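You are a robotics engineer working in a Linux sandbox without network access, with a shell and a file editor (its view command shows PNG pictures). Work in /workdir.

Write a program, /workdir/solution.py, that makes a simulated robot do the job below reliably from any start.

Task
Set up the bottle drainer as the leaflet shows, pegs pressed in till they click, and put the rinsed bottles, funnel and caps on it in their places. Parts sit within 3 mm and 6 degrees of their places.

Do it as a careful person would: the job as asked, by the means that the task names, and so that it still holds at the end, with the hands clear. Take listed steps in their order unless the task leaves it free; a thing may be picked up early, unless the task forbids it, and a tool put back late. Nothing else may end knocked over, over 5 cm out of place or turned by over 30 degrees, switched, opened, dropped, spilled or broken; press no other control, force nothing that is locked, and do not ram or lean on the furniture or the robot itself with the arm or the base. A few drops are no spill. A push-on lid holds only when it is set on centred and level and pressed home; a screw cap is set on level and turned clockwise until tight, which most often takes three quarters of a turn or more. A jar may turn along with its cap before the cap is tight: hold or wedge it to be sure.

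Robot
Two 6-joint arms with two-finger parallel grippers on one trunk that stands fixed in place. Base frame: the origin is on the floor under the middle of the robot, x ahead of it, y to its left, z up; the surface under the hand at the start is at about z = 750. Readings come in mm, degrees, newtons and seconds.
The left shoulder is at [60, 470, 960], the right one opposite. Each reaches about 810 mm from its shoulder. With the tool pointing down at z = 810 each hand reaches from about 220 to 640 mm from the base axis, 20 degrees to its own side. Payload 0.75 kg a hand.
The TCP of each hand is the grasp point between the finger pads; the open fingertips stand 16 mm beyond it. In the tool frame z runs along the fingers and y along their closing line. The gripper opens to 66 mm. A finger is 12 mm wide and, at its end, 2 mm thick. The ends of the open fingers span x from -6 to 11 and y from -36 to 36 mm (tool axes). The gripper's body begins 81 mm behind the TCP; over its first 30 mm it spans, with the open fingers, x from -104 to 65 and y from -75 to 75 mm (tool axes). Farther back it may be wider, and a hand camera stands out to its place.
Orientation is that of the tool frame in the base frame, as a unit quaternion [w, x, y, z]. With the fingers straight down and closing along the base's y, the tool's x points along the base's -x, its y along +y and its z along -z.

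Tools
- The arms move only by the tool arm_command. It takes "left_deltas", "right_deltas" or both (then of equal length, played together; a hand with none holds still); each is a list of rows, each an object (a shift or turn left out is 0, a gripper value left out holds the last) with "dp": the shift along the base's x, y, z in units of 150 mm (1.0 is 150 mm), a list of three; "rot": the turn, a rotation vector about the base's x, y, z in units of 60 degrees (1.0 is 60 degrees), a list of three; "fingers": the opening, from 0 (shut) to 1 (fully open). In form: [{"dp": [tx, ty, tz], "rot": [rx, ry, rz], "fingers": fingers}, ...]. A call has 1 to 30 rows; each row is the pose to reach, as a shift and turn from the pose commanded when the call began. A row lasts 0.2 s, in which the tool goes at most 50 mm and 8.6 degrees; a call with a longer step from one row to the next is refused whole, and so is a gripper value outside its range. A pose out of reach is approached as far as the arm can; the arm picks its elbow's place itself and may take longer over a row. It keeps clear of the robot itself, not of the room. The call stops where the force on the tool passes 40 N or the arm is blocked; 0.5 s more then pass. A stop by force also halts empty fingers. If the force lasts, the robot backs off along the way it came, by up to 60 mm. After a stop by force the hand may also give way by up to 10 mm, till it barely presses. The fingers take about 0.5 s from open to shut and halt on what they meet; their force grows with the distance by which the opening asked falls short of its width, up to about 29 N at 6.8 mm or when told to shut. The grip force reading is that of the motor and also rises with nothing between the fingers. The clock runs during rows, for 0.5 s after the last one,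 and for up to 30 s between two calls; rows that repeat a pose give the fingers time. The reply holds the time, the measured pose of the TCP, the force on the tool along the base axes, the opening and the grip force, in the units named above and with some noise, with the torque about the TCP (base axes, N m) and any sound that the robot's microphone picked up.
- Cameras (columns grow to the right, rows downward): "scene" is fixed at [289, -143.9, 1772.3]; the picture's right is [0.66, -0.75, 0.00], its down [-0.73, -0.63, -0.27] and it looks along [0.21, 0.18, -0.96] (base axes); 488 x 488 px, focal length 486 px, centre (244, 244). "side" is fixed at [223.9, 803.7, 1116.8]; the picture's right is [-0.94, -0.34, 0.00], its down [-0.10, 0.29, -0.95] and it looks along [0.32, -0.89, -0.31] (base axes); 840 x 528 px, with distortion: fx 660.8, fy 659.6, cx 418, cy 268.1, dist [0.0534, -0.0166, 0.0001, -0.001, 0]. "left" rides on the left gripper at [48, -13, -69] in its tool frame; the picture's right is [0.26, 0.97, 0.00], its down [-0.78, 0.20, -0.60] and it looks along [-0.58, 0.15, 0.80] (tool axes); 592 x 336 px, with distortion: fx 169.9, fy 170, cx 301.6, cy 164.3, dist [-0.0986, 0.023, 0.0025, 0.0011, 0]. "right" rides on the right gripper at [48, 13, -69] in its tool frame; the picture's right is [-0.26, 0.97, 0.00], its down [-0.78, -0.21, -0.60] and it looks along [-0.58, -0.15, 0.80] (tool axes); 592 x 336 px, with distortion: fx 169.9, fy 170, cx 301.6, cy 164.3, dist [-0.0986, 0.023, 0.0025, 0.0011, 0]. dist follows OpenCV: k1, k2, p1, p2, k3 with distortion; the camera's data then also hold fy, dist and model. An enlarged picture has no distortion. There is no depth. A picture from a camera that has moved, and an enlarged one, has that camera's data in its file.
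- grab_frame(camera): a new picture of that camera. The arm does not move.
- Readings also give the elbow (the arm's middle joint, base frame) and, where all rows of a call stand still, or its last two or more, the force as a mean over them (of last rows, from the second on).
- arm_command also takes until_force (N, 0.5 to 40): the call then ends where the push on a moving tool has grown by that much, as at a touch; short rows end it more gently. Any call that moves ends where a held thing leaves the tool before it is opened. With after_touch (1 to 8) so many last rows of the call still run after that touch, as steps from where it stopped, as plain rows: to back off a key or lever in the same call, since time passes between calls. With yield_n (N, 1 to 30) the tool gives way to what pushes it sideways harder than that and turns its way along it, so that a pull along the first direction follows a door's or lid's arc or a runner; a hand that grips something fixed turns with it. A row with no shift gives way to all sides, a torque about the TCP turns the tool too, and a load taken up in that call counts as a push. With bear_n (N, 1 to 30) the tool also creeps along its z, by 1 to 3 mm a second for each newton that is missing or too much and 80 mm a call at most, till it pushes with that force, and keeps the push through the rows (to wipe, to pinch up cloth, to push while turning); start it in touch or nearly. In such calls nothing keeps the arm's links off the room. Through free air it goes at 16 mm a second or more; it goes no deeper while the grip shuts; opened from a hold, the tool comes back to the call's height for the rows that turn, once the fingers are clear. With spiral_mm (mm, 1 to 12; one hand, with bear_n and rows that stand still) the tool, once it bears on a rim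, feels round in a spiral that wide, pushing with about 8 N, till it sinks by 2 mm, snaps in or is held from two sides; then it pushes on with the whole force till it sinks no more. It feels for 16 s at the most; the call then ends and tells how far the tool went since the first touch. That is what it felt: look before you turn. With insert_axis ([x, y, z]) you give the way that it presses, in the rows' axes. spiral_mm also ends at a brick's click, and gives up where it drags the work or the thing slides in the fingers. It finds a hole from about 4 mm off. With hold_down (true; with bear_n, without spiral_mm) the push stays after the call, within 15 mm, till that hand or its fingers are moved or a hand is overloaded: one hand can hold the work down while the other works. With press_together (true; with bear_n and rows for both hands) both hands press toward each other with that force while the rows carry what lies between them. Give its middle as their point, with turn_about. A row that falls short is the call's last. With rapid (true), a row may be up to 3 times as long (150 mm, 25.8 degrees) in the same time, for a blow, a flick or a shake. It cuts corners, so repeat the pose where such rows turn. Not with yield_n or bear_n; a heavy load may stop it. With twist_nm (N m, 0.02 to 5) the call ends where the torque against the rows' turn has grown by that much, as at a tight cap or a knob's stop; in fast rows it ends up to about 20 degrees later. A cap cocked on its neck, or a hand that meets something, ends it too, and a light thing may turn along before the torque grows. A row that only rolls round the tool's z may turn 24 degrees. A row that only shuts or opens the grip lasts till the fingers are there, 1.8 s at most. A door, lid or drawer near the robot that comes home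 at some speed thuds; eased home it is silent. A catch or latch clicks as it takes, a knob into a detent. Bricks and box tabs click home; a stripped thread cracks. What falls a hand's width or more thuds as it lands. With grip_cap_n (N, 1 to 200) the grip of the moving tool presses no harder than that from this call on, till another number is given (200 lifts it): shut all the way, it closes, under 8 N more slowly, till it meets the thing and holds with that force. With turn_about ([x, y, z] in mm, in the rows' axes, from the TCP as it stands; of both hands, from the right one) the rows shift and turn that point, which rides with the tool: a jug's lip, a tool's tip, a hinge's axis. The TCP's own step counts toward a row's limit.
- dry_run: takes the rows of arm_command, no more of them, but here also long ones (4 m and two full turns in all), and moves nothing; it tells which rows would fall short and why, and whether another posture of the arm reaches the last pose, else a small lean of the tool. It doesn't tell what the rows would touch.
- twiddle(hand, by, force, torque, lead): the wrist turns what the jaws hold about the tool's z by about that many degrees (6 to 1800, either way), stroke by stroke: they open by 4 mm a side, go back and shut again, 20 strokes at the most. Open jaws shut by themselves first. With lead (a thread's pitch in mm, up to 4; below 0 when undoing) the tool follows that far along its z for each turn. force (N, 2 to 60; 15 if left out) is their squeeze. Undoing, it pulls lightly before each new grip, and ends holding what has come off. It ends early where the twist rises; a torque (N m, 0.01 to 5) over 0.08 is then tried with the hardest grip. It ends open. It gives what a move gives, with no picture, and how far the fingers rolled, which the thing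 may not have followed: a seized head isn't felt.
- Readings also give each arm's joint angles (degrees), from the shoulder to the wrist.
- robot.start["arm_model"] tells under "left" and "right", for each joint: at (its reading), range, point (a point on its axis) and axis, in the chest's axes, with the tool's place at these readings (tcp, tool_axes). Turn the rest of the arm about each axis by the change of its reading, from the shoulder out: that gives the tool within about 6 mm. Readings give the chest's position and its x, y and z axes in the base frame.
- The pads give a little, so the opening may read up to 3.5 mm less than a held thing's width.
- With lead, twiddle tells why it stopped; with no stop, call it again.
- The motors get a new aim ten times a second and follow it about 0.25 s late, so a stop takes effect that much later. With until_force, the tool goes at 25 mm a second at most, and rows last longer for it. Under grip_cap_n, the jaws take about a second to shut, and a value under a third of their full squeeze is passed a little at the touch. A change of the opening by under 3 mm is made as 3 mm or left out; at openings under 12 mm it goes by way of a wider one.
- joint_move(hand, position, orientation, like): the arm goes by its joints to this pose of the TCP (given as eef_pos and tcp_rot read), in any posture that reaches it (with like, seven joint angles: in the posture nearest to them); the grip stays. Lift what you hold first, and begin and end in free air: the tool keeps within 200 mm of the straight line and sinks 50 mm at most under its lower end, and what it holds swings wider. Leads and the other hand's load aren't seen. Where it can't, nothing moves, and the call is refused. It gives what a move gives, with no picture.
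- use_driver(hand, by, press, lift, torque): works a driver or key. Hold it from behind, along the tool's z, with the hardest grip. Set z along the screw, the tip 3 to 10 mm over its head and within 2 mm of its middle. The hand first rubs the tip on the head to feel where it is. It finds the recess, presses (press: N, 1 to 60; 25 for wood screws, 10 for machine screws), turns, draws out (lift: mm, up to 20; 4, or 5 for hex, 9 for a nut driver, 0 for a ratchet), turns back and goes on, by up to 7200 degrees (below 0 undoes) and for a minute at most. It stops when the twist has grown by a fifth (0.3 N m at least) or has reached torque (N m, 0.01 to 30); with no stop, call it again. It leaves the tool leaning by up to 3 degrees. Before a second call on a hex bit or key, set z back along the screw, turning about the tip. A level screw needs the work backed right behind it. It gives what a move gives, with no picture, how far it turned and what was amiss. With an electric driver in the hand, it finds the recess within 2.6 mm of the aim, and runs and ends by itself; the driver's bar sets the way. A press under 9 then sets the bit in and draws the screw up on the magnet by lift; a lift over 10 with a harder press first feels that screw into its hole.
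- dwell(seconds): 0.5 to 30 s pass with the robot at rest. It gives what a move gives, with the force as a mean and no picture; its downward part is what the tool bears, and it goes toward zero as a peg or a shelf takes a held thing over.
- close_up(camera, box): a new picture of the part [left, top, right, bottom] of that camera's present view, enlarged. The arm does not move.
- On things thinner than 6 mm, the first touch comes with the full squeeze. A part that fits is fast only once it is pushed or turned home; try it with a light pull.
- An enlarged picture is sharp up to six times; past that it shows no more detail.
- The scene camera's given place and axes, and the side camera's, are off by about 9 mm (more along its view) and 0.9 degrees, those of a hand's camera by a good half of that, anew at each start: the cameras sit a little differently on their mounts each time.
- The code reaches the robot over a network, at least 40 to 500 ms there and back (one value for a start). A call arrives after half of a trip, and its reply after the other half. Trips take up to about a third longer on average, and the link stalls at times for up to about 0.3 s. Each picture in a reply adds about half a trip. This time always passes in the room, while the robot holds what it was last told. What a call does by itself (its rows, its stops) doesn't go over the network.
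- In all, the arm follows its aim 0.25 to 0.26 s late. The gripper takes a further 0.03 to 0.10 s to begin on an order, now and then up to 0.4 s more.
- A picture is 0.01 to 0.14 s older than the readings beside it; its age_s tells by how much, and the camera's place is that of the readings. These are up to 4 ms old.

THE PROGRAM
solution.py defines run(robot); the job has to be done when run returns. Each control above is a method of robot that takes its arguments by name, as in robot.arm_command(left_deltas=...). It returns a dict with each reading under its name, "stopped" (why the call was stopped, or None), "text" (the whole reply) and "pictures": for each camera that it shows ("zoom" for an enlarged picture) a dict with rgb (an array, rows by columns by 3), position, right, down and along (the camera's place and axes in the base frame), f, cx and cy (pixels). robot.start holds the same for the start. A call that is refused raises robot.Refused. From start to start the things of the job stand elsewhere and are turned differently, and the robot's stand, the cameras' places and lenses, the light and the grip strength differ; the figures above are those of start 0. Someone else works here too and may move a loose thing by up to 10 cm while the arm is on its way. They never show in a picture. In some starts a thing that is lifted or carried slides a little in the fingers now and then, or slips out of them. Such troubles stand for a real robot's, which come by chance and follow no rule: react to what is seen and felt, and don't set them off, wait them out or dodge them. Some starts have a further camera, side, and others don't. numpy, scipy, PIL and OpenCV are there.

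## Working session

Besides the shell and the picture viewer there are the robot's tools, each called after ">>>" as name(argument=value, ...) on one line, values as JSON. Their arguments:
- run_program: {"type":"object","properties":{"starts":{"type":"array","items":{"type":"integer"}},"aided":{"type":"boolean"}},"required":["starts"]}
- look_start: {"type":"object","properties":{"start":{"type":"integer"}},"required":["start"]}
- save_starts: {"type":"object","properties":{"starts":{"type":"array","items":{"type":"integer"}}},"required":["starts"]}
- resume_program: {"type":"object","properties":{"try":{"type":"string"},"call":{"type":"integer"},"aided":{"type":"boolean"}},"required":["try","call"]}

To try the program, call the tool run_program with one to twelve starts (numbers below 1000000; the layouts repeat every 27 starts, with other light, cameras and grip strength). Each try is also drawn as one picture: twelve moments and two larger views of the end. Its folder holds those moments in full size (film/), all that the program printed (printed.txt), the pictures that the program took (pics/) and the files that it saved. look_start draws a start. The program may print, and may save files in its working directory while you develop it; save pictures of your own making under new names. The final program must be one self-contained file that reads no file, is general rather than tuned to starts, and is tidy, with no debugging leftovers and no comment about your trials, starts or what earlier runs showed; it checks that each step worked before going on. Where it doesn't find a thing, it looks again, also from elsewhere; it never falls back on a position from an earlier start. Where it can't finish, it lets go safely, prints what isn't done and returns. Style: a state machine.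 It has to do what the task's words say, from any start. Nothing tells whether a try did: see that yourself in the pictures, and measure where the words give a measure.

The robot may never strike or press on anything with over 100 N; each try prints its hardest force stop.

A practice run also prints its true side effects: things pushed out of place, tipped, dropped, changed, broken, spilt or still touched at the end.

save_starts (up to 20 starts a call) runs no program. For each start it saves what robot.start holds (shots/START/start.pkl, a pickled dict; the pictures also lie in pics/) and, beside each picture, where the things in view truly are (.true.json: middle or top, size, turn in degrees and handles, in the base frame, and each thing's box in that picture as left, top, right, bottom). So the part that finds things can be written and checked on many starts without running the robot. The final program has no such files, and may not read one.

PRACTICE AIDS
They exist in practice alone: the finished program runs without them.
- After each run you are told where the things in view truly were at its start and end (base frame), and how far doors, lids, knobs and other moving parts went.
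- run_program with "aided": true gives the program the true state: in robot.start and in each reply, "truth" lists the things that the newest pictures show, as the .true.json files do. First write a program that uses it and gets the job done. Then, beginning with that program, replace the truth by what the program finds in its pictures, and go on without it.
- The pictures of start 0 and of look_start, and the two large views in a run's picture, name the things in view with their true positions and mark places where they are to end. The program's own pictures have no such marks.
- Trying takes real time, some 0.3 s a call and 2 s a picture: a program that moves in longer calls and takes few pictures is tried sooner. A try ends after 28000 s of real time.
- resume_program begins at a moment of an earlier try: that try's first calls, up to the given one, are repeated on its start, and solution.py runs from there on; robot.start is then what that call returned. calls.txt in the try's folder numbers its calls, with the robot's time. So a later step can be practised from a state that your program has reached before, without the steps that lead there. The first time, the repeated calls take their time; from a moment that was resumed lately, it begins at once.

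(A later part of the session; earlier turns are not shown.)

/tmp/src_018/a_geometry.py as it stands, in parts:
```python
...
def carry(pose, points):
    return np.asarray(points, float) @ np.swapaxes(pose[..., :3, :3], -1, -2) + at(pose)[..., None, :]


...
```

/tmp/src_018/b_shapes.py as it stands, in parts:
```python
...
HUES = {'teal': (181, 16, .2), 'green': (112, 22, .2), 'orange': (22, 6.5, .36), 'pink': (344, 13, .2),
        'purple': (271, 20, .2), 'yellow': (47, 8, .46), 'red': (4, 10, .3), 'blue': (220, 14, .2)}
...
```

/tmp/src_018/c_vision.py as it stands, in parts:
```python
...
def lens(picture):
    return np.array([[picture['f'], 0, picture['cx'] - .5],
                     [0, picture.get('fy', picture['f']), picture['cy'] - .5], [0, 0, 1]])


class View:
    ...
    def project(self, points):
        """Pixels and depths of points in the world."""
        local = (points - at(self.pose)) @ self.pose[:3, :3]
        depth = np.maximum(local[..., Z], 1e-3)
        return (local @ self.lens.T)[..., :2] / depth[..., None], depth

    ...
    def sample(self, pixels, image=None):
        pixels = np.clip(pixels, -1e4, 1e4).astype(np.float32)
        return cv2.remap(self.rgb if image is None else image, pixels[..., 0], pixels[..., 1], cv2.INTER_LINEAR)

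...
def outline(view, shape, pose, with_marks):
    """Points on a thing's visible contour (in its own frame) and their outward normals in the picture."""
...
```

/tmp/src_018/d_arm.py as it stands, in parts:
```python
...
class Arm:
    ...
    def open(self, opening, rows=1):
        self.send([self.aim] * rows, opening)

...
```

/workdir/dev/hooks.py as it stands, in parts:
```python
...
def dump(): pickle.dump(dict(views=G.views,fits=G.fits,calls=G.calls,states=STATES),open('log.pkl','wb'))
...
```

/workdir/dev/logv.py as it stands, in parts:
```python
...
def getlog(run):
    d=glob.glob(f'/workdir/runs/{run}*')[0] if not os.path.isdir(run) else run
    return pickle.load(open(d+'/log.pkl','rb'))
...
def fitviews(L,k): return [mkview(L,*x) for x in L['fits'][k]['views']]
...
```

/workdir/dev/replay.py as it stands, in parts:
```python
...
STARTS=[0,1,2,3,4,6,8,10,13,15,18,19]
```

```bash
cd /workdir/dev; cat hooks.py all.py build.py replay.py
```

```text
# ---- development hooks
import pickle,time,traceback,os
np.set_printoptions(precision=2,suppress=True,linewidth=200)
class G: fits=[]; views=[]; calls=[]; job=None; t=0; n=0; truth={}; resume=None; lines=[]; summary=[]; most=12; loud=False
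class Spy:
    def __init__(s,r): s.r=r; s.start=r.start; s.Refused=r.Refused
    def __getattr__(s,name):
        def call(**kw):
            G.n+=1; r=getattr(s.r,name)(**kw); G.t=r.get('time',G.t)
            if r.get('truth'): G.truth=r['truth']
            if name in('arm_command','joint_move'):
                extra=[l for l in r['text'].split('\n') if not l.startswith(('left','right','time','chest'))]
                if any(extra): say('  reply:',' | '.join(extra))
            else: G.pic=r.get('pictures')
            return r
        return call
def say(*a):
    G.lines.append('[%d %.0f] '%(G.n,G.t)+' '.join(map(str,a)))
    if G.loud or os.environ.get('LOUD'): print(G.lines[-1],flush=True)
_look=Eyes.look
def look(s,camera,*a,**k):
    v=_look(s,camera,*a,**k); v.id=len(G.views)
    G.views.append(dict(n=G.n,camera=camera,jpg=cv2.imencode('.png',v.raw)[1],lens=v.lens,q={h:x.q.copy() for h,x in s.arms.items()},opening={h:x.opening for h,x in s.arms.items()},truth=G.truth,pose=v.pose.copy()))
    return v
Eyes.look=look
_fit=Fit.__init__
def fit(s,views,shape,colour,guess,spread,about=None,reach=6.,play=(.01,.01),squeeze=np.eye(4)):
    _fit(s,views,shape,colour,guess,spread,about,reach,play,squeeze)
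    name=[k for k,v in globals().items() if v is shape][0]
    G.fits.append(dict(n=G.n,views=[(v.id,v.pose.copy(),cv2.imencode('.png',v.hidden)[1],G.job.eyes.white[v.camera].copy()) for v in views],shape=name,colour=colour,guess=guess,spread=spread,about=about,reach=reach,play=play,squeeze=squeeze,far=s.far,pose=s.pose,support=s.support,seen=s.seen))
    say('    fit#%d'%(len(G.fits)-1),name,colour,[v.camera for v in views],'sup %.2f/%d'%(s.support,s.seen),s.step[:6].round(1),s.step[6:].round(1) if play[0]>.1 else '')
Fit.__init__=fit
_send=Arm.send
def send(s,path,opening=None,**k):
    a0=s.aim.copy(); _send(s,path,opening,**k)
    G.calls.append(dict(n=G.n,t=G.t,h=s.name,path=np.array(path),a0=a0,aim=s.aim.copy(),q=s.q.copy(),way=s.way.copy(),trim=s.trim.copy(),opening=s.opening,held=s.held and s.held.name,F=s.reply[s.name+'_ft_force'],M=s.reply[s.name+'_wrist_torque'],who=traceback.extract_stack()[-2].name))
Arm.send=send
_settle=Arm.settle
def settle(s,tool,*a,**k):
    n=G.n; _settle(s,tool,*a,**k); say('    settle',s.name,G.n-n,'err',change(tool,s.tool()),'q',s.q.round(0))
Arm.settle=settle
def state_of(j):
    mv=j.move and (j.move.cost,j.move.arm.name,j.move.grip,j.move.drop)
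    return dict(arms={a.name:{k:getattr(a,k) for k in('errors','mount','aim','way','trim','grip','bias')}|{'held':a.held and a.held.name} for a in j.arms},
      deck=j.room.deck,centre=j.room.centre,solids={k:[(s.pose,s.half,s.radius) for s in getattr(j.room,k)] for k in('furniture','trays')},
      things={t.name:(t.pose,t.seat,t.home,t.slot,t.done,t.tries) for t in j.room.things},scene=j.eyes.scene,white=dict(j.eyes.white),thing=j.thing and j.thing.name,move=mv,
      extra={k:v for k,v in vars(j).items() if isinstance(v,(np.ndarray,float,int))})
def restore(j,st):
    for a in j.arms:
        d=dict(st['arms'][a.name]); h=d.pop('held'); vars(a).update(d); a.held=h and thing(h)
    j.room.deck=st['deck']; j.room.centre=st['centre']; j.eyes.scene=st['scene']; j.eyes.white=st['white']; vars(j).update(st['extra'])
    for k,v in st['solids'].items(): setattr(j.room,k,[Solid(*s) for s in v])
    for t in j.room.things: t.pose,t.seat,t.home,t.slot,t.done,t.tries=st['things'][t.name]
    j.thing=st['thing'] and thing(st['thing']); m=st['move']; j.move=m and Move(m[0],getattr(j,m[1]),m[2],m[3])
STATES={}
def mark(name):
    STATES[G.n]=pickle.loads(pickle.dumps(dict(state_of(G.job),state=name)))
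def dump(): pickle.dump(dict(views=G.views,fits=G.fits,calls=G.calls,states=STATES),open('log.pkl','wb'))
def thing(name): return [t for t in G.job.room.things if t.name==name][0]
def desc(g):
    z=g[:3,Z]; p=at(g@shift(1.5,0,6)); return 'h%.0f tilt%.0f head%.0f roll%d'%(p[Z],np.degrees(np.arccos(-z[Z])),np.degrees(np.arctan2(z[Y],z[X])),0 if g[Z,X]<=0 else 180)
def machine(j,stop=None):
    state=getattr(j,G.resume[1]['state']) if G.resume else j.start
    while state:
        name=state.__name__; mark(name)
        if stop and stop(j,name): break
        if name!='choose': say('==',name,j.thing and j.thing.name,j.move and name not in('fetch','survey') and j.move.arm.name+' '+desc(j.move.grip) or '','cpu %.0f'%time.process_time())
        try: state=state()
        except (Trouble,j.left.robot.Refused) as trouble:
            say('TROUBLE',name,j.thing and j.thing.name,trouble); G.summary.append(f'{G.n} {name} {j.thing and j.thing.name}: {trouble}')
            state=j.recover if j.troubles<G.most else None
        if name=='check' and j.thing.seat is not None:
            say('  seat',untwist(inv(j.thing.place)@j.thing.seat),'miss',np.array(j.thing.miss()))
            if not j.thing.done: G.summary.append(f'{G.n} redo {j.thing.name} {np.array(j.thing.miss())}')
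        if name=='survey': say('  found',' '.join(t.name+str(carry(t.pose,[t.shape.middle])[0].round().astype(int)) if t.pose is not None else t.name+'?' for t in j.room.things if t.seat is None and t.slot is None))
        if name=='calibrate': say('  errors',j.right.errors,j.left.errors,'deck',at(j.room.deck),yaw(j.room.deck))
def dev(body):
    def run(robot):
        spy=Spy(robot)
        if G.resume:
            G.n=G.resume[0]; spy.start=dict(spy.dwell(seconds=.5)); spy.start['pictures']={c:spy.grab_frame(camera=c)['pictures'][c] for c in('scene','left','right')}
        G.job=Job(spy)
        if G.resume: restore(G.job,G.resume[1])
        try: body(G.job)
        except Exception: traceback.print_exc(file=__import__('sys').stdout); G.summary.append(traceback.format_exc()[-400:])
        finally:
            dump(); open('trace.txt','w').write('\n'.join(G.lines)+'\n')
            print('SUMMARY done %d/18;'%sum(t.done for t in G.job.room.things),' | '.join(G.summary)[:1500])
    return run
_measure=Job.measure
def measure(j):
    r=_measure(j); a=j.move.arm; say('  measure slide %.1f'%r,'offset',j.offset().round(1),'top',j.offset(j.thing.shape.top)[:2].round(1),'turn',change(j.over_place(0),a.tool())[3:].round(1),'bias',change(a.load(),a.bias@a.load()).round(1)); return r
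Job.measure=measure
_steer=Arm.steer
def steer(s,tool,*a,**k): _steer(s,tool,*a,**k); say('    steer',s.name,'err',change(tool,s.tool()))
Arm.steer=steer
_push=Arm.push
def push(s,aims,point,forces): _push(s,aims,point,forces); say('    push',forces[-1],'offset',G.job.offset(),'F',s.reply[s.name+'_ft_force'])
Arm.push=push
_close=Arm.close
def close(s,*a,**k):
    _close(s,*a,**k); say('    gripped',s.name,s.opening,'N',s.reply[s.name+'_finger_force'])
Arm.close=close
_creep=Arm.creep
def creep(s,tool,point,*a,**k):
    n=G.n; e=lambda:change(tool@shift(point),s.tool()@shift(point)); e0=e(); _creep(s,tool,point,*a,**k); say('    creep',G.n-n,e0[:3].round(1),'->',e().round(1))
Arm.creep=creep
run=dev(machine)
"""python build.py [dev files...] [@RUN:CALL]  -> solution.py"""
import sys,glob,pickle,base64,zlib
src=''.join(open(f).read() for f in sorted(glob.glob('/workdir/src/[a-z]_*.py')))
for f in sys.argv[1:]:
    if f[0]=='@':
        run,call=f[1:].split(':'); L=pickle.load(open(glob.glob(f'/workdir/runs/{run}*')[0]+'/log.pkl','rb'))
        src+=f'\nG.resume=({int(call)},pickle.loads(__import__("zlib").decompress(__import__("base64").b64decode({base64.b64encode(zlib.compress(pickle.dumps(L["states"][int(call)])))!r}))))\n'
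    else: src+='\n\n'+open('/workdir/dev/'+f).read()
open('/workdir/solution.py','w').write(src.rstrip()+'\n'); compile(src,'solution.py','exec'); print(len(src.splitlines()),'lines')
"""Replays logged looks with the present source."""
from fin import *
import types
class Stub: pass
def world(L,n,start):
    """A job as it stood at the last state change before call n."""
    r=Stub(); r.start=load(start%27); j=Job(r); st=L['states'][max(k for k in L['states'] if k<n)]
    by={t.name:t for t in j.room.things}
    for a in j.arms:
        d=dict(st['arms'][a.name]); h=d.pop('held'); vars(a).update(d); a.held=h and by[h]
    j.room.deck=st['deck']; j.room.centre=st['centre']; j.eyes.scene=st['scene']; j.eyes.white=st['white']
    for k,v in st['solids'].items(): setattr(j.room,k,[Solid(*s) for s in v])
    for t in j.room.things: t.pose,t.seat,t.home,t.slot,t.done,t.tries=st['things'][t.name]
    j.thing=st['thing'] and by[st['thing']]; j.state=st['state']; j.used=[]
    def look(camera,points,whole=False):
        i=[i for i in j.ids if L['views'][i]['camera']==camera][0]; v=mkview(L,i,white=j.eyes.white[camera]); v.id=i
        far=carry(inv(v.pose),points)[:,Z].max()
        for arm in j.arms:
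            balls=arm.balls(load=False)+[0,0,0,1.5 if arm.name==camera else 4]; v.hide_balls(balls[v.project(balls[:,:3])[1]<far])
        j.used.append(v); return v
    j.eyes.look=look
    return j
def pose_arms(j,L,i):
    for a in j.arms: a.q=L['views'][i]['q'][a.name]; a.opening=L['views'][i]['opening'][a.name]
def true_offset(L,ids,thing,near):
    """True offset of the thing's middle from its place, tilt and turn"""
    tr=[t for i in ids for t in L['views'][i]['truth'] or []]; d=[t for t in tr if t['name']=='bottle drainer']
    name={'peg':'long peg','rail':'cap rail','cap':'rinsed cap','funnel':'small funnel'}.get(thing.shape.kind,'rinsed '+thing.name)
    c=[t for t in tr if t['name']==name and norm(t['centre']-near)<25]
    if not d or not c or 'short' in thing.name: return None
    t=min(c,key=lambda t:norm(t['centre']-near)); D=shift(*d[0]['centre'][:2],DECK)@spin(Z,d[0]['yaw']+90)
    return np.r_[at(inv(D@thing.place@shift(thing.shape.middle))@shift(t['centre'])),min(t['tilt'],180-t['tilt']),(t['yaw']-d[0]['yaw']+90)%180-90]
def compares(run,start):
    """Yields (job, arm, logged fit, index) for each three-camera comparison"""
    L=getlog(f'/workdir/runs/{run}_start{start}')
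    for k,f in enumerate(L['fits']):
        if len(f['views'])>1 and f['shape']!='DRAINER' and L['views'][f['views'][0][0]+1]['camera']=='scene':
            i=f['views'][0][0]; j=world(L,L['views'][i]['n'],start); j.ids=[i,i+1,i+2]; pose_arms(j,L,i); arm=getattr(j,L['views'][i]['camera'])
            if j.state=='adjust': j.thing.seat=None; arm.held=j.thing
            if arm.held: arm.grip=inv(arm.tool())@f['guess']
            j.L=L; j.true=true_offset(L,j.ids,j.thing,carry(f['pose'],[j.thing.shape.middle])[0])
            yield j,arm,f,k
def est(deck,thing,pose):
    e=inv(deck@thing.place)@pose
    return np.r_[carry(e,[thing.shape.middle])[0]-thing.shape.middle,np.degrees(np.arccos(min(1,e[2,2]))),(yaw(e)+90)%180-90]
STARTS=[0,1,2,3,4,6,8,10,13,15,18,19]
```

```bash
cd /workdir/dev; cat lib.py fin.py an22.py an23.py multi.py logv.py tr.sh trb.py
```

```text
import glob,pickle,time,sys,os,json
for f in sorted(glob.glob('/workdir/src/[a-z]_*.py')): exec(compile(open(f).read(),f,'exec'))
from util import load,truth,save,tile,scatter
np.set_printoptions(precision=2,suppress=True,linewidth=200)
def draw(view,items,scale=1,gamma=.7):
    im=(255*np.clip(view.rgb/1.1,0,1)**gamma).astype(np.uint8)
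    im[view.hidden>0]=(im[view.hidden>0]*.7+[60,0,60]).astype(np.uint8)
    im=cv2.resize(im,None,fx=scale,fy=scale,interpolation=cv2.INTER_CUBIC)
    for shape,pose,col in items:
        P,n=outline(view,shape,pose,True)
        if not len(P): continue
        for u in (view.project(carry(pose,P))[0]+.5)*scale-.5: im[int(round(u[1])),int(round(u[0]))]=col
    return im
"""python fin.py RUN: true offsets of the placed things at the end (aided runs), with the program's own estimate"""
from logv import *
def places(room_deck):
    return {t.name:room_deck@t.place@shift(0,0,t.shape.middle[Z]) for t in leaflet()}
def rel(tr):
    d=[t for t in tr if t['name']=='bottle drainer'][0]; D=shift(*d['centre'][:2],DECK)@spin(Z,d['yaw']+90); P=places(D); out={}
    for t in tr:
        key={'long peg':'long peg','rinsed cap':'cap ','cap rail':'cap rail','small funnel':'funnel'}.get(t['name'],t['name'][7:])
        c=[(norm(at(p)[:2]-t['centre'][:2]),n) for n,p in P.items() if key in n and (key!='cap ' or 'rail' not in n) and t is not d]
        if c and min(c)[0]<15:
            n=min(c)[1]; o=at(inv(P[n])@shift(t['centre'])); out[n]=(o,min(t['tilt'],180-t['tilt']),(t['yaw']-d['yaw']+90)%180-90)
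    return out
if __name__=='__main__':
  for d in sorted(glob.glob(f'/workdir/runs/{sys.argv[1]}*'),key=lambda d:int(d.split('start')[1])):
    L=getlog(d); tr=[v['truth'] for v in L['views'] if v['camera']=='scene' and v['truth'] and v['truth'][0]['name']=='bottle drainer'][-1]
    st=L['states'][max(L['states'])]['things']; T={t.name:t for t in leaflet()}; s=''
    for n,(o,tilt,turn) in rel(tr).items():
        s+=f' | {n[:2] if "peg" in n else n.split()[0][:3]+n[4:5]*("cap" in n)} {o[0]:.1f},{o[1]:.1f} t{tilt}'
        if st[n][1] is not None and 'peg' not in n:
            e=inv(T[n].place)@st[n][1]; m=carry(e,[T[n].shape.middle])[0]
            s+=f' ({m[0]:.1f},{m[1]:.1f} t{np.degrees(np.arccos(min(1,e[2,2]))):.0f})'+(f' y{turn:.0f}({(yaw(e)+90)%180-90:.0f})' if 'bottle' in n else '')
    print(d.split('start')[1],s)
from replay import *
import multiprocessing as mp
def one(s):
    out=[]
    for j,arm,f,k in compares('018',s):
        if j.true is None or f['support']<.6: continue
        t=j.thing; e=j.eyes; room=j.room; guess=f['guess']; pts=np.r_[around(DRAINER,room.deck,0),around(t.shape,guess,5)]
        own=e.look(arm.name,pts)
        try: others=e.onto_deck([e.look(c,pts) for c in('scene',arm.partner.name)],t.shape,guess)
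        except Trouble: continue
        raw=e.look(arm.partner.name,pts)
        fo=e.fit([own],t,f['pose'],f['spread'],3); R={'own':est(room.deck,t,fo.pose)}
        fd=e.fit_deck(own.masked(own.silhouette(t.shape,guess),15),room.deck,[2,2,1.5,.25,.25,.3],4); sure=fd.support>.65 and fd.seen>80
        R['owndeck']=est(fd.pose,t,fo.pose) if sure else np.full(5,np.nan)
        for v in others+[raw]:
            g=e.fit([own,v],t,f['pose'],f['spread'],6,ARMS_APART); n='scene' if v.camera=='scene' else 'raw' if v is raw else 'watch'
            if len(outline(e.without_clutter(v,t,at(guess)),t.shape,g.far,False)[0])>30: R[n]=est(room.deck,t,g.far)
        out.append((s,k,t.name,t.shape.kind,j.state,arm.name,j.true,R))
    return out
if __name__=='__main__':
    with mp.Pool(2) as p: out=sum(p.map(one,STARTS),[])
    pickle.dump(out,open('/tmp/an22.pkl','wb'))
from lib import *
out=pickle.load(open('/tmp/an22.pkl','rb'))
for name,sel in(('peg',lambda o:o[3]=='peg'),('rail',lambda o:o[3]=='rail'),('bottle high',lambda o:o[3]=='bottle' and o[6][2]>40),('bottle low',lambda o:o[3]=='bottle' and o[6][2]<40 and o[4]!='check'),('bottle seated',lambda o:o[3]=='bottle' and o[4]=='check'),('funnel',lambda o:o[3]=='funnel' and o[4]!='check'),('cap',lambda o:o[3]=='cap')):
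    print(name)
    for m in('own','owndeck','scene','watch','raw'):
        E=np.array([o[7][m]-o[6] for o in out if sel(o) and m in o[7] and np.isfinite(o[7][m][0]) and o[0]!=10])
        if len(E): print('  %-8s n%3d mean'%(m,len(E)),E.mean(0),'sd',E.std(0),'p95xy %.1f'%np.percentile(norm(E[:,:2]),95))
"""python multi.py RUN start:f12 start:F13 start:v4 ... -> v/log.png"""
from logv import *
run=sys.argv[1]; ims=[]; W,H=400,330
for a in [a for a in sys.argv[2:] if a[0]!='-']:
    s,a=a.split(':'); L=getlog(f'/workdir/runs/{run}_start{s}'); k=int(a[1:])
    if a[0] in 'fF':
        f=L['fits'][k]; sh=globals()[f['shape']]
        for j,v in enumerate(fitviews(L,k)):
            if '-n' in sys.argv and v.camera=='scene' and len(f['views'])>1: continue
            pose=(f['pose'] if j==0 else f['far'])@f['squeeze']
            ims.append(show(v,sh,[(pose,(255,0,0))]+([(f['guess'],(0,0,255))] if '-g' in sys.argv else []),f'{s}:{a} {v.camera} {f["support"]:.2f}',a[0]=='F',W,H))
    else:
        v=mkview(L,k); im=fitsize(draw(v,[]),W,H); cv2.putText(im,f'{s}:{a} n{L["views"][k]["n"]} {v.camera}',(3,14),0,.5,(255,255,0),1); ims.append(im)
save('/workdir/v/log.png',tile(ims,min(4,len(ims))))
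"""python logv.py RUN f82 f85 v30 ... : draws fits (f) or plain views (v) of a run's log into v/log.png"""
from lib import *
def getlog(run):
    d=glob.glob(f'/workdir/runs/{run}*')[0] if not os.path.isdir(run) else run
    return pickle.load(open(d+'/log.pkl','rb'))
def mkview(L,i,pose=None,hidden=None,white=(212,212,192)):
    d=L['views'][i]; v=View.__new__(View); v.raw=cv2.imdecode(d['jpg'],1); v.lens=d['lens']; v.pose=d['pose'] if pose is None else pose
    v.rgb=(v.raw/np.asarray(white)).astype(np.float32); v.size=np.array(v.raw.shape[1::-1]); v.camera=d['camera']
    v.hidden=np.zeros(v.raw.shape[:2],np.uint8) if hidden is None else cv2.imdecode(hidden,0); return v
def fitviews(L,k): return [mkview(L,*x) for x in L['fits'][k]['views']]
def crop(im,v,shape,pose,scale,m=25):
    u,d=v.project(carry(pose,shape.corners)); u=u[d>12]*scale
    if not len(u): return im
    lo=np.clip(u.min(0)-m*scale,0,np.array(im.shape[1::-1])-20).astype(int); hi=np.maximum(np.clip(u.max(0)+m*scale,0,im.shape[1::-1]).astype(int),lo+20); return im[lo[1]:hi[1],lo[0]:hi[0]]
def fitsize(im,W=640,H=480):
    s=min(W/im.shape[1],H/im.shape[0]); return cv2.resize(im,None,fx=s,fy=s,interpolation=cv2.INTER_AREA if s<1 else cv2.INTER_CUBIC)
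def dots(im,v,shape,pose,scale,col):
    P,n=outline(v,shape,pose,True)
    if len(P):
        for u in (v.project(carry(pose,P))[0]+.5)*scale-.5: cv2.circle(im,(int(round(u[0])),int(round(u[1]))),0 if scale<2 else 1,col,-1)
def show(v,shape,poses,label='',whole=False,W=640,H=480):
    u,d=v.project(carry(poses[0][0],shape.corners)); u=np.clip(u[d>12],0,v.size)
    ext=v.size if whole or not len(u) else np.minimum(np.ptp(u,axis=0)+50,v.size); s=min(W/ext[0],H/ext[1],4)
    im=draw(v,[],s)
    for p,c in poses: dots(im,v,shape,p,s,c)
    if not whole: im=crop(im,v,shape,poses[0][0],s)
    im=np.ascontiguousarray(im[:H,:W]); cv2.putText(im,label,(3,14),0,.5,(255,255,0),1); return im
if __name__=='__main__':
    L=getlog(sys.argv[1]); ims=[]; args=[a for a in sys.argv[2:] if a[0]!='-']; n=2 if len(args)<=3 else 3; W,H=(640,440) if n==2 else (500,380)
    for a in args:
        k=int(a[1:])
        if a[0] in 'fF':
            f=L['fits'][k]; sh=globals()[f['shape']]
            for v in fitviews(L,k): ims.append(show(v,sh,[(f['pose'],(255,0,0))]+([(f['guess'],(0,0,255))] if '-g' in sys.argv else []),f'{a} {v.camera} {f["support"]:.2f}',a[0]=='F',W,H))
        else:
            v=mkview(L,k); im=fitsize(draw(v,[]),W,H); cv2.putText(im,f'{a} n{L["views"][k]["n"]} {v.camera}',(3,14),0,.5,(255,255,0),1); ims.append(im)
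    save('/workdir/v/log.png',tile(ims,min(n,len(ims)))); print(len(L['views']),'views',len(L['fits']),'fits')
#!/bin/bash
grep -v "'scene'\]\|DRAINER\|settle" /workdir/runs/$1/trace.txt | awk -F'[][ ]' -v a=$2 -v b=$3 '$2>=a && $2<=b' | sed 's/  */ /g; s/cpu.*//' | cut -c1-${4:-170}
"""python trb.py RUNPREFIX pattern [n before]: the trace lines before each matching trouble (first per thing)"""
import sys,glob,re
n=int(sys.argv[3]) if len(sys.argv)>3 else 1
for d in sorted(glob.glob(f'/workdir/runs/{sys.argv[1]}*'),key=lambda d:int(d.split('start')[1])):
    L=[l for l in open(d+'/trace.txt').read().split('\n') if not re.search(r"'scene'\]|DRAINER|settle",l)]; seen=set()
    for i,l in enumerate(L):
        if 'TROUBLE' in l and re.search(sys.argv[2],l):
            k=l.split('TROUBLE')[1]
            if k in seen and '-a' not in sys.argv: continue
            seen.add(k); print('#',d.split('/')[-1]); print('\n'.join(x[:200] for x in L[i-n:i+1]))
```

```bash
cd /workdir/dev; cat util.py fake.py sim.py; ls; ls ../runs | tail -20; cat ../runs/018_start19/printed.txt | tail -5
```

```text
import pickle, json, numpy as np, cv2, glob, os
def load(s): return pickle.load(open(f'/workdir/shots/{s}/start.pkl','rb'))
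def truth(s):
    out=[]
    for f in sorted(glob.glob(f'/workdir/shots/{s}/pics/*.true.json')):
        for t in json.load(open(f))['things']:
            if not any(o['name']==t['name'] and o['centre']==t['centre'] for o in out): out.append(t)
    return out
def save(p,rgb): cv2.imwrite(p,cv2.cvtColor(np.ascontiguousarray(rgb),cv2.COLOR_RGB2BGR))
def tile(ims,n):
    h=max(i.shape[0] for i in ims); w=max(i.shape[1] for i in ims)
    rows=(len(ims)+n-1)//n
    o=np.zeros((rows*h,n*w,3),np.uint8)
    for k,i in enumerate(ims): o[k//n*h:k//n*h+i.shape[0],k%n*w:k%n*w+i.shape[1]]=i
    return o
def scatter(series,title='',W=480,H=230,xl=None,yl=None,lines=False):
    """series: list of (x,y,colour,filled)"""
    im=np.full((H,W,3),255,np.uint8); X=np.concatenate([s[0] for s in series]); Y=np.concatenate([s[1] for s in series])
    if not len(X): return im
    xl=xl or (X.min()-1e-3,X.max()+1e-3); yl=yl or (Y.min()-1e-3,Y.max()+1e-3)
    px=lambda x:int(40+(x-xl[0])/(xl[1]-xl[0])*(W-50)); py=lambda y:int(H-18-(y-yl[0])/(yl[1]-yl[0])*(H-34))
    def ticks(l):
        s=10**np.floor(np.log10((l[1]-l[0])/3)); s*=[1,2,5][int(np.searchsorted([2,4.5],(l[1]-l[0])/3/s))]; return np.arange(np.ceil(l[0]/s)*s,l[1],s)
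    for t in ticks(xl): cv2.line(im,(px(t),14),(px(t),H-18),(220,)*3); cv2.putText(im,'%g'%round(t,4),(px(t)-10,H-4),0,.38,(0,0,0))
    for t in ticks(yl): cv2.line(im,(40,py(t)),(W-10,py(t)),(220,)*3); cv2.putText(im,'%g'%round(t,4),(2,py(t)+4),0,.38,(0,0,0))
    for x,y,c,f in series:
        for a,b in zip(x,y): cv2.circle(im,(px(a),py(b)),2,c,-1 if f else 1)
        if lines: cv2.polylines(im,[np.array([(px(a),py(b)) for a,b in zip(x,y)],np.int32)],False,c)
    cv2.putText(im,title,(45,11),0,.42,(0,0,0)); return im
from lib import *
class FakeRobot:
    def __init__(s,st): s.start=st
def truth_pose(t):
    n=t['name']; c=np.array(t['centre'],float); a=t['yaw']+90
    if n=='bottle drainer': return shift(c[0],c[1],DECK)@spin(Z,a)
    if 'bottle' in n:
        L=121 if('pink' in n or 'green' in n) else 85
        return shift(c)@spin(Z,a)@spin(Y,-90)@shift(0,0,-L/2)
    h={'cap rail':14.5,'rinsed cap':9,'small funnel':33,'long peg':60}[n]
    return shift(c-[0,0,h])@spin(Z,a)
def fill(room,tr):
    g=lambda n:[truth_pose(t) for t in tr if t['name']==n]
    room.deck=g('bottle drainer')[0]; rail=g('cap rail')[0]; caps=sorted(g('rinsed cap'),key=lambda p:-p[1,3]); H=level(rail,770)@shift(62,0,0); k=0
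    for t in room.things:
        if t.shape.kind=='peg': t.pose=H@shift(0,100-40*k,0); k+=1
        elif t.shape.kind=='rail': t.pose=rail
        elif t.shape.kind=='cap': t.pose=caps.pop(0) if caps else None
        elif t.shape.kind=='funnel': t.pose=g('small funnel')[0]
        else: t.pose=(g('rinsed '+t.name)+[None])[0]
    room.add_tray(PARTS_TRAY,rail@shift(-14,0,0)); room.trays+=[s.placed(H) for s in HOLDER.solids]
    f=g('small funnel')[0]; room.add_tray(BOTTLE_TRAY,f@shift(-78,75,0)); room.add_backdrop()
"""Kinematic stand-in for the simulator, for logic tests: python sim.py START (runs ../solution.py)"""
import sys,os,pickle,numpy as np,cv2,time
sys.path.insert(0,'/workdir/dev')
from fake import *
COL=dict(teal=(.25,.6,.61),green=(.33,.56,.29),orange=(.9,.5,.25),pink=(.85,.53,.62),purple=(.51,.37,.65),yellow=(.9,.75,.25),red=(.5,.17,.15),white=(1,1,1),grey=(.5,.5,.52))
class Refused(Exception): pass
class Sim:
    Refused=Refused
    def __init__(s,start,events=()):
        st=load(start); s.start=st; s.rng=np.random.default_rng(start); s.room=Room(leaflet()); tr=truth(start)
        for k in range(27,2000000,27):
            if len(tr)>=16: break
        fill(s.room,tr); s.t=0; s.n=0; s.events=dict(events)
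        f=[t for t in s.room.things if t.name=='funnel'][0].pose
        for t in s.room.things:
            if t.pose is None:
                off={'pink':(-8,149,17),'green':(-8,74,17),'yellow':(-163,149,15.5),'orange':(-163,74,15.5),'purple':(-163,-1,15.5)}.get(t.colour)
                rail=s.room.things[3].pose
                t.pose=f@shift(*off)@spin(Y,-90)@shift(0,0,-t.shape.top/2) if off else max([rail@shift(-66,y,0) for y in(96,48,0,-48,-96)],key=lambda p:min([norm(at(p)-at(o.pose)) for o in s.room.things if o.shape is CAP and o.pose is not None]+[99]))
        s.tray=level(s.room.things[3].pose,TRAY_RIM)@shift(-7,0,0); s.dark=level(f,TRAY_RIM)@shift(-78,75,0); s.holder=level(s.room.things[3].pose,770)@shift(62,0,0)
        s.arms={h:Arm(s,h) for h in('left','right')}
        for a in s.arms.values(): a.errors=s.rng.normal(size=15)*ARM_FREEDOM*.6; a.cmd=a.shoulder@links(a.q)[-1]
        s.scene=camera_pose(st['pictures']['scene'])@twist(s.rng.normal(size=6)*[4,4,7,.5,.5,.5]); s.clicked=set(); s.deckgrip=None
    def reply(s,stopped=None,text=''):
        r=dict(stopped=stopped,time=s.t,text=text)
        for h,a in s.arms.items():
            T=a.shoulder@links(a.q)[-1]
            r.update({h+'_eef_pos':list(at(T)+s.rng.normal(size=3)*.1),h+'_tcp_rot':list(np.roll(Rotation.from_matrix(T[:3,:3]).as_quat(),1).round(3)),h+'_opening':a.opening,h+'_joint angles':list(np.insert(a.q*[-a.side,1,1,-a.side,1,-a.side],2,0).round(1)),h+'_ft_force':[0,0,0],h+'_wrist_torque':[0,0,0],h+'_finger_force':0})
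        return r
    def step(s,a,T,fingers):
        qc=angles(inv(a.shoulder)@T); text=''
        if not np.isfinite(qc).all(): print('SIM out of reach',a.name); return ''
        sg,bd=give(a.q); mid=qc+sg; q=np.clip(a.q,mid-bd*.9,mid+bd*.9); t=a.held
        if t and t.shape.kind in('peg','rail'):
            rel=lambda q: at(inv(s.room.deck@t.place)@a.tool(q)@a.grip)
            if norm(rel(a.q)[:2])<6 and rel(q)[Z]<0:
                deep=-rel(q)[Z]; q=a.q+(q-a.q)*0; q=a.joints(shift(0,0,-rel(a.q)[Z]+.01)@a.tool())
                if deep>14 and t.shape.kind=='peg' and t.name not in s.clicked: s.clicked.add(t.name); text='heard: snap'; print('SIM click',t.name,rel(q))
        a.q=q
        if s.deckgrip and s.deckgrip[0] is a: s.room.deck=level(a.tool()@s.deckgrip[1],DECK)
        if t: t.pose=a.tool()@a.grip
        if fingers is not None:
            want=fingers*OPEN
            if (t and want>t.shape.width):
                a.held=None
                if not any(b.held is t for b in s.arms.values()): s.land(t)
            if s.deckgrip and s.deckgrip[0] is a and want>10: s.deckgrip=None
            if not a.held and want<a.opening:
                for o in s.room.things:
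                    p=at(inv(s.room.pose(o))@a.tool()@shift(1.5,0,6))
                    if norm(p[:2])<7 and 0<p[Z]<o.shape.top+2 and want<o.shape.width<a.opening+1:
                        o.pose,o.seat=s.room.pose(o),None; a.held,a.grip=o,inv(a.tool())@o.pose; print('SIM grasp',o.name,p)
                p=at(inv(s.room.deck)@a.tool()@shift(1.5,0,12))
                if abs(p[X]+93)<6 and p[Z]<5 and want<10: s.deckgrip=(a,inv(a.tool())@s.room.deck)
            a.opening=a.held.shape.width-1.5 if a.held else 9 if s.deckgrip and s.deckgrip[0] is a else want
        g=clearances(s.room.solids(*[b.held for b in s.arms.values()]),a.balls(load=False,opening=a.opening+3)).min()
        o=gap_between(s.arms['left'].balls(load=False),s.arms['right'].balls(load=False))
        if (g<-1 and not s.deckgrip) or o<2: print('SIM COLLISION',a.name,s.n,round(g,1),round(o,1),at(a.tool()))
        return text
    def land(s,t):
        for o in s.room.things:
            rel=inv(s.room.deck@o.place)@t.pose
            if o.shape is t.shape and norm(at(rel)[:2])<6 and at(rel)[Z]<60 and rel[Z,Z]>.9:
                t.seat=o.place@level(rel,0); print('SIM set',t.name,at(rel),'yaw %.1f tilt %.1f'%(yaw(rel),np.degrees(np.arccos(rel[Z,Z])))); return
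        c=carry(t.pose,[t.shape.middle])[0]; R=attitudes(t.shape,TABLE)[0] if t.shape.kind!='peg' else shift(0,0,TABLE+6.5)@spin(Z,40)@spin(Y,-90)
        m=carry(R,[t.shape.middle])[0]; t.pose=shift(c[X]-m[X],c[Y]-m[Y],0)@R; print('SIM dropped',t.name,c)
    def arm_command(s,**k):
        h='left' if 'left_deltas' in k else 'right'; a=s.arms[h]; rows=k[h+'_deltas']; C=last=a.cmd; text=''; s.n+=1
        assert 1<=len(rows)<=30
        for r in rows:
            T=moved(C,np.r_[np.array(r['dp'])*150,np.array(r['rot'])*60]); d=change(last,T); last=T
            assert norm(d[:3])<=50 and norm(d[3:])<=8.6,d
            text+=s.step(a,T,r.get('fingers')); s.t+=.2
        a.cmd=T; s.t+=.8
        if s.n in s.events: s.events[s.n](s)
        return s.reply(text=text)
    def joint_move(s,hand,position,orientation,like):
        a=s.arms[hand]; T=shift(position); T[:3,:3]=Rotation.from_quat(np.roll(orientation,-1)).as_matrix(); a.cmd=T; s.step(a,T,None); s.t+=2.5; return s.reply()
    def render(s,cam,box):
        p={k:v for k,v in s.start['pictures'][cam].items() if k not in('dist','rgb')}; H,W=s.start['pictures'][cam]['rgb'].shape[:2]
        if box is not None:
            assert box[0]>=0 and box[1]>=0 and box[2]<=W and box[3]<=H,box
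            z=W/(box[2]-box[0]); p.update(f=p['f']*z,fy=p['f']*z,cx=(p['cx']-box[0])*z,cy=(p['cy']-box[1])*z)
        big=dict(p,f=p['f']*2,fy=p.get('fy',p['f'])*2,cx=p['cx']*2,cy=p['cy']*2,rgb=np.zeros((2*H,2*W,3),np.uint8))
        v=View(big,s.scene if cam=='scene' else s.arms[cam].camera(),1); im=v.raw; im[:]=np.array([.65,.44,.19])*210
        def hull(P,c):
            u,d=v.project(P)
            if (d>12).sum()>2: cv2.fillConvexPoly(im,cv2.convexHull(np.round(u[d>12]*16).astype(np.int32)),tuple(np.array(c)*210.),shift=4)
        D=s.room.deck; hull(carry(s.tray,PARTS_TRAY.corners),(.35,.48,.73)); hull(carry(s.dark,BOTTLE_TRAY.corners),(.25,.25,.26)); hull(carry(s.holder,HOLDER.corners),(.25,.25,.26))
        hull(carry(D,np.r_[DRAINER.corners,DRAINER.corners-[0,0,25]]),(.5,.44,.4)); hull(carry(D,DRAINER.corners),(1,1,1)); a=np.arange(48)*np.pi/24; ring=np.c_[np.cos(a),np.sin(a),0*a]
        for h in HOLES:
            for r,c in((10.2,.45),(8,1),(4.4,.3)): hull(carry(D,h+r*ring),(c,)*3)
        for y in np.outer([1,-1],[27.8,41,54.2]).ravel(): hull(carry(D,grid(np.linspace(-39,87,20),[y-2,y+2],[0])),(.68,)*3)
        items=[(carry(s.room.pose(t),pc.corners),COL[t.colour] if t.shape is not CAP or cam=='scene' else(.8,.8,.8),t.shape is RAIL) for t in s.room.things for pc in t.shape.pieces]
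        sph=grid([-1,0,1],[-1,0,1],[-1,0,1]); sph=sph[norm(sph)>0]; sph/=norm(sph)[:,None]
        items+=[(b[:3]+b[3]*sph,(.2,.2,.2),False) for x in s.arms.values() for b in x.balls(load=False) if norm(b[:3]-at(v.pose))>b[3]+25]
        for P,c,low in sorted(items,key=lambda i:-norm(i[0].mean(0)-at(v.pose))-150*i[2]): hull(P,c)
        p['rgb']=np.clip(cv2.GaussianBlur(cv2.resize(im,(W,H),interpolation=cv2.INTER_AREA),(0,0),.7)+s.rng.normal(size=(H,W,3))*2,0,255).astype(np.uint8); s.t+=.4; s.n+=1
        return p
    def grab_frame(s,camera): return dict(pictures={camera:s.render(camera,None)})
    def close_up(s,camera,box): return dict(pictures={'zoom':s.render(camera,box)})
if __name__=='__main__':
    import importlib.util
    os.makedirs('/tmp/simrun',exist_ok=True); os.chdir('/tmp/simrun')
    spec=importlib.util.spec_from_file_location('solution','/workdir/solution.py'); m=importlib.util.module_from_spec(spec); spec.loader.exec_module(m)
    s=Sim(int(sys.argv[1])); t=time.time(); m.run(s)
    print('SIM end: time %.0f calls %d cpu %.0f; unplaced'%(s.t,s.n,time.time()-t),[t.name for t in s.room.things if t.seat is None])
    if '-e' in sys.argv:
        for a in s.arms.values(): print(a.name,a.errors)
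008_start13.pkl
008_start22.pkl
all.py
an1.py
an10.py
an11.py
an12.py
an13.py
an2.py
an20.py
an21.py
an22.py
an23.py
an24.py
an25.py
an3.py
an4.py
an5.py
an6.py
an7.py
an8.py
an9.py
base0.py
bot.py
build.py
deck.py
exp1.py
exp2.py
exp3.py
exp4.py
exp5.py
exp6.py
fake.py
fin.py
geo.py
hooks.py
lib.py
logv.py
multi.py
replay.py
series.py
sf1.py
sf2.py
sf3.py
shapefit.py
sim.py
t1.py
t2.py
t3.py
t4.py
t5.py
t6.py
t7.py
tr.sh
trb.py
util.py
013_start13
014_start13
014_start7
015_start13
016_start13
016_start19
016_start7
017_start13
018_start0
018_start1
018_start10
018_start13
018_start15
018_start18
018_start19
018_start2
018_start3
018_start4
018_start6
018_start8
SUMMARY done 14/18; 518 set_down cap 2: the cap 2 is not to be made out in the fingers | 534 set_down cap 2: the cap 2 is not to be made out in the fingers | 552 set_down cap 2: the cap 2 is not to be made out in the fingers | 568 set_down cap 2: the cap 2 is not to be made out in the fingers | 584 set_down cap 2: the cap 2 is not to be made out in the fingers | 595 align cap 2: the cap 2 is not to be made out in the fingers | 615 set_down cap 2: the cap 2 is not to be made out in the fingers | 636 set_down cap 2: the cap 2 is not to be made out in the fingers | 669 set_down cap 3: the cap 3 is not to be made out in the fingers | 684 set_down cap 3: the cap 3 is not to be made out in the fingers | 700 set_down cap 3: the cap 3 is not to be made out in the fingers | 707 align cap 3: the cap 3 is not to be made out in the fingers | 723 set_down cap 3: the cap 3 is not to be made out in the fingers
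```

```bash
cd /workdir/dev; cat > lowsup.py <<'EOF'
from logv import *
import sys
run=sys.argv[1]
for d in sorted(glob.glob(f'/workdir/runs/{run}_*'),key=lambda d:int(d.split('start')[1])):
    L=getlog(d); out=[]
    for k,f in enumerate(L['fits']):
        cams=[L['views'][v[0]]['camera'] for v in f['views']]
        if f['shape'] not in('DRAINER','HOLDER','PARTS_TRAY','BOTTLE_TRAY') and cams!=['scene'] and f['support']<.62: out.append(f"f{k}:{f['colour']}{len(cams)}:{f['support']:.2f}")
    print(d.split('start')[1],' '.join(out[:14]),len(out))
EOF
python lowsup.py 018; python multi.py 018 19:f356 19:f330 0:f522 1:f246
```

```text
0 f477:grey1:0.55 f478:grey1:0.54 f522:green2:0.47 f527:green2:0.50 f532:green2:0.48 f537:green2:0.50 f655:purple3:0.53 f659:purple3:0.50 f663:purple3:0.60 f671:purple3:0.62 f679:purple3:0.61 f722:yellow3:0.59 f726:yellow3:0.60 f730:yellow3:0.59 26
1 f209:green3:0.59 f225:green3:0.61 f233:green3:0.61 f237:green3:0.60 f246:pink3:0.29 f254:pink3:0.33 f262:pink3:0.30 f270:pink3:0.33 f278:pink3:0.29 f286:pink3:0.33 f294:pink3:0.29 f302:pink3:0.30 f379:white3:0.61 f383:white3:0.62 20
2 f268:purple3:0.56 f272:purple3:0.58 f276:purple3:0.57 3
3 f253:red1:0.41 f254:red1:0.47 f1634:yellow3:0.59 f1638:yellow3:0.56 f1642:yellow3:0.59 f1647:white1:0.00 f1648:white1:0.00 f1766:white1:0.00 f1767:white1:0.00 f1885:white1:0.00 f1886:white1:0.00 f2004:white1:0.00 f2005:white1:0.00 13
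4 f212:teal3:0.61 f216:teal3:0.57 f220:teal3:0.57 f232:teal3:0.57 f236:teal3:0.61 f240:teal3:0.62 f248:teal3:0.56 7
6 f229:red1:0.35 f230:red1:0.41 f1776:purple2:0.49 f1781:purple2:0.49 f1786:purple2:0.56 f1790:purple3:0.59 f1798:purple3:0.60 f1802:purple3:0.54 f1858:white3:0.38 9
8 f161:grey1:0.57 f162:grey1:0.60 f171:grey1:0.54 f172:grey1:0.55 f252:grey1:0.60 f280:green3:0.52 f284:green3:0.51 f288:green3:0.56 f292:green3:0.59 f296:green3:0.58 f300:green3:0.60 f326:purple3:0.53 f330:purple3:0.60 f334:purple3:0.53 37
10 f200:teal3:0.61 f231:grey3:0.36 f243:grey3:0.43 f255:grey3:0.49 f267:grey3:0.46 f275:grey3:0.61 f279:grey3:0.43 f287:grey3:0.58 f291:grey3:0.55 f426:green3:0.61 f430:green3:0.61 f434:green3:0.49 12
13 f206:green3:0.57 f218:green3:0.57 f248:purple3:0.52 f252:purple3:0.55 f256:purple3:0.54 f260:purple3:0.46 f306:purple3:0.55 f310:purple3:0.56 f314:purple3:0.54 f318:purple3:0.50 f326:purple3:0.49 f372:purple3:0.54 f376:purple3:0.50 f422:purple3:0.56 27
15 f578:red1:0.51 f579:red1:0.53 f593:green2:0.58 f641:purple2:0.53 f653:purple3:0.62 f657:purple3:0.59 f705:white1:0.50 f706:white1:0.49 f809:white1:0.52 f810:white1:0.50 f814:white3:0.49 f822:white3:0.50 f826:white3:0.59 f830:white3:0.44 18
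18 f132:teal3:0.58 f136:teal3:0.55 f140:teal3:0.61 f181:grey1:0.05 f182:grey1:0.10 5
19 f235:red1:0.60 f296:purple3:0.59 f300:purple3:0.61 f356:white1:0.57 f357:white1:0.57 f369:white3:0.54 f374:white1:0.51 f375:white1:0.52 f379:white3:0.59 f383:white3:0.58 f387:white3:0.33 f395:white3:0.57 f399:white3:0.51 f403:white3:0.31 42
```

View /workdir/v/log.png

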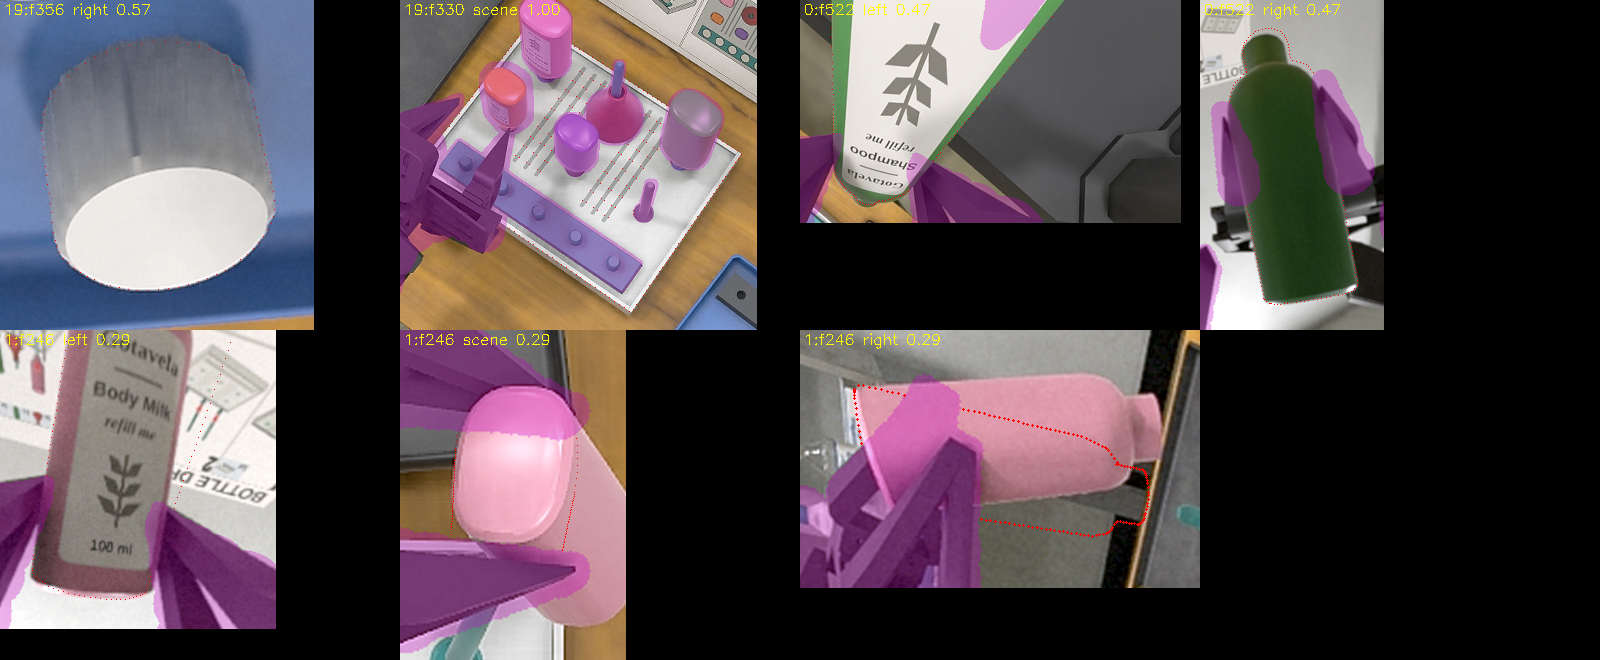

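```bash
cd /workdir/dev; cat > an26.py <<'EOF'
from replay import *
import multiprocessing as mp
def one(s):
    L=getlog(f'/workdir/runs/018_start{s}'); out=[]; last={}
    for k,f in enumerate(L['fits']):
        if f['shape'] in('DRAINER','HOLDER','PARTS_TRAY','BOTTLE_TRAY') or f['support']<.5: continue
        cams=[L['views'][v[0]]['camera'] for v in f['views']]
        if cams==['scene'] and f['support']<.8: continue
        key=(f['colour'],f['shape'],len(cams),cams[0]); last[key]=last.get(key,0)+1
        if last[key]>6: continue
        sh=globals()[f['shape']]
        for j,v in enumerate(fitviews(L,k)):
            pose=(f['pose'] if j==0 else f['far'])@f['squeeze']; P,n=outline(v,sh,pose,False)
            if len(P)<10: continue
            u,d=v.project(carry(pose,P)); inn=np.maximum(1.5*v.lens[0,0]/d,2.5)[:,None]
            a=cv2.cvtColor(v.sample((u-inn*n)[None]),cv2.COLOR_RGB2HSV)[0]; b=cv2.cvtColor(v.sample((u+inn*n)[None]),cv2.COLOR_RGB2HSV)[0]
            out.append((f['colour'],v.camera=='scene',a,b))
    return out
if __name__=='__main__':
    with mp.Pool(2) as p: out=sum(p.map(one,STARTS),[])
    pickle.dump(out,open('/tmp/an26.pkl','wb'))
    for c in('teal','grey','red','green','pink','purple','orange','yellow','white'):
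        for sc in(False,True):
            A=np.concatenate([o[2] for o in out if o[0]==c and o[1]==sc]); m=HUES.get(c,(0,))[0]; h=(A[:,0]-m+180)%360-180+m
            ok=A[:,1]>.15
            print(c,'scene' if sc else 'hand ',len(A),'h',np.percentile(h[ok],[3,10,50,90,97]).round(),'s',np.percentile(A[:,1],[3,10,25,50,90,97]),'v',np.percentile(A[:,2],[3,10,50,90,97]))
EOF
python an26.py
```

```text
teal hand  42269 h [170. 174. 179. 182. 184.] s [0.31 0.41 0.49 0.56 0.65 0.7 ] v [0.2  0.25 0.39 0.61 0.68]
teal scene 13030 h [176. 179. 181. 184. 190.] s [0.31 0.33 0.38 0.45 0.54 0.63] v [0.37 0.47 0.64 0.74 0.78]
grey hand  15562 h [-147. -143. -135.   31.   42.] s [0.01 0.02 0.03 0.05 0.12 0.27] v [0.16 0.2  0.28 0.39 0.46]Traceback (most recent call last):
  File "/workdir/dev/an26.py", line 26, in <module>
    print(c,'scene' if sc else 'hand ',len(A),'h',np.percentile(h[ok],[3,10,50,90,97]).round(),'s',np.percentile(A[:,1],[3,10,25,50,90,97]),'v',np.percentile(A[:,2],[3,10,50,90,97]))
                                                  ~~~~~~~~~~~~~^^^^^^^^^^^^^^^^^^^^^^^
    return _quantile_unchecked(
        a, q, axis, out, overwrite_input, method, keepdims, weights)
    return _ureduce(a,
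                    func=_quantile_ureduce_func,
    ...<5 lines>...
                    overwrite_input=overwrite_input,
                    method=method)
    r = func(a, **kwargs)
    result = _quantile(arr,
                       quantiles=q,
    ...<2 lines>...
                       out=out,
                       weights=wgt)
    slices_having_nans = np.isnan(arr[-1, ...])
                                  ~~~^^^^^^^^^
IndexError: index -1 is out of bounds for axis 0 with size 0
```

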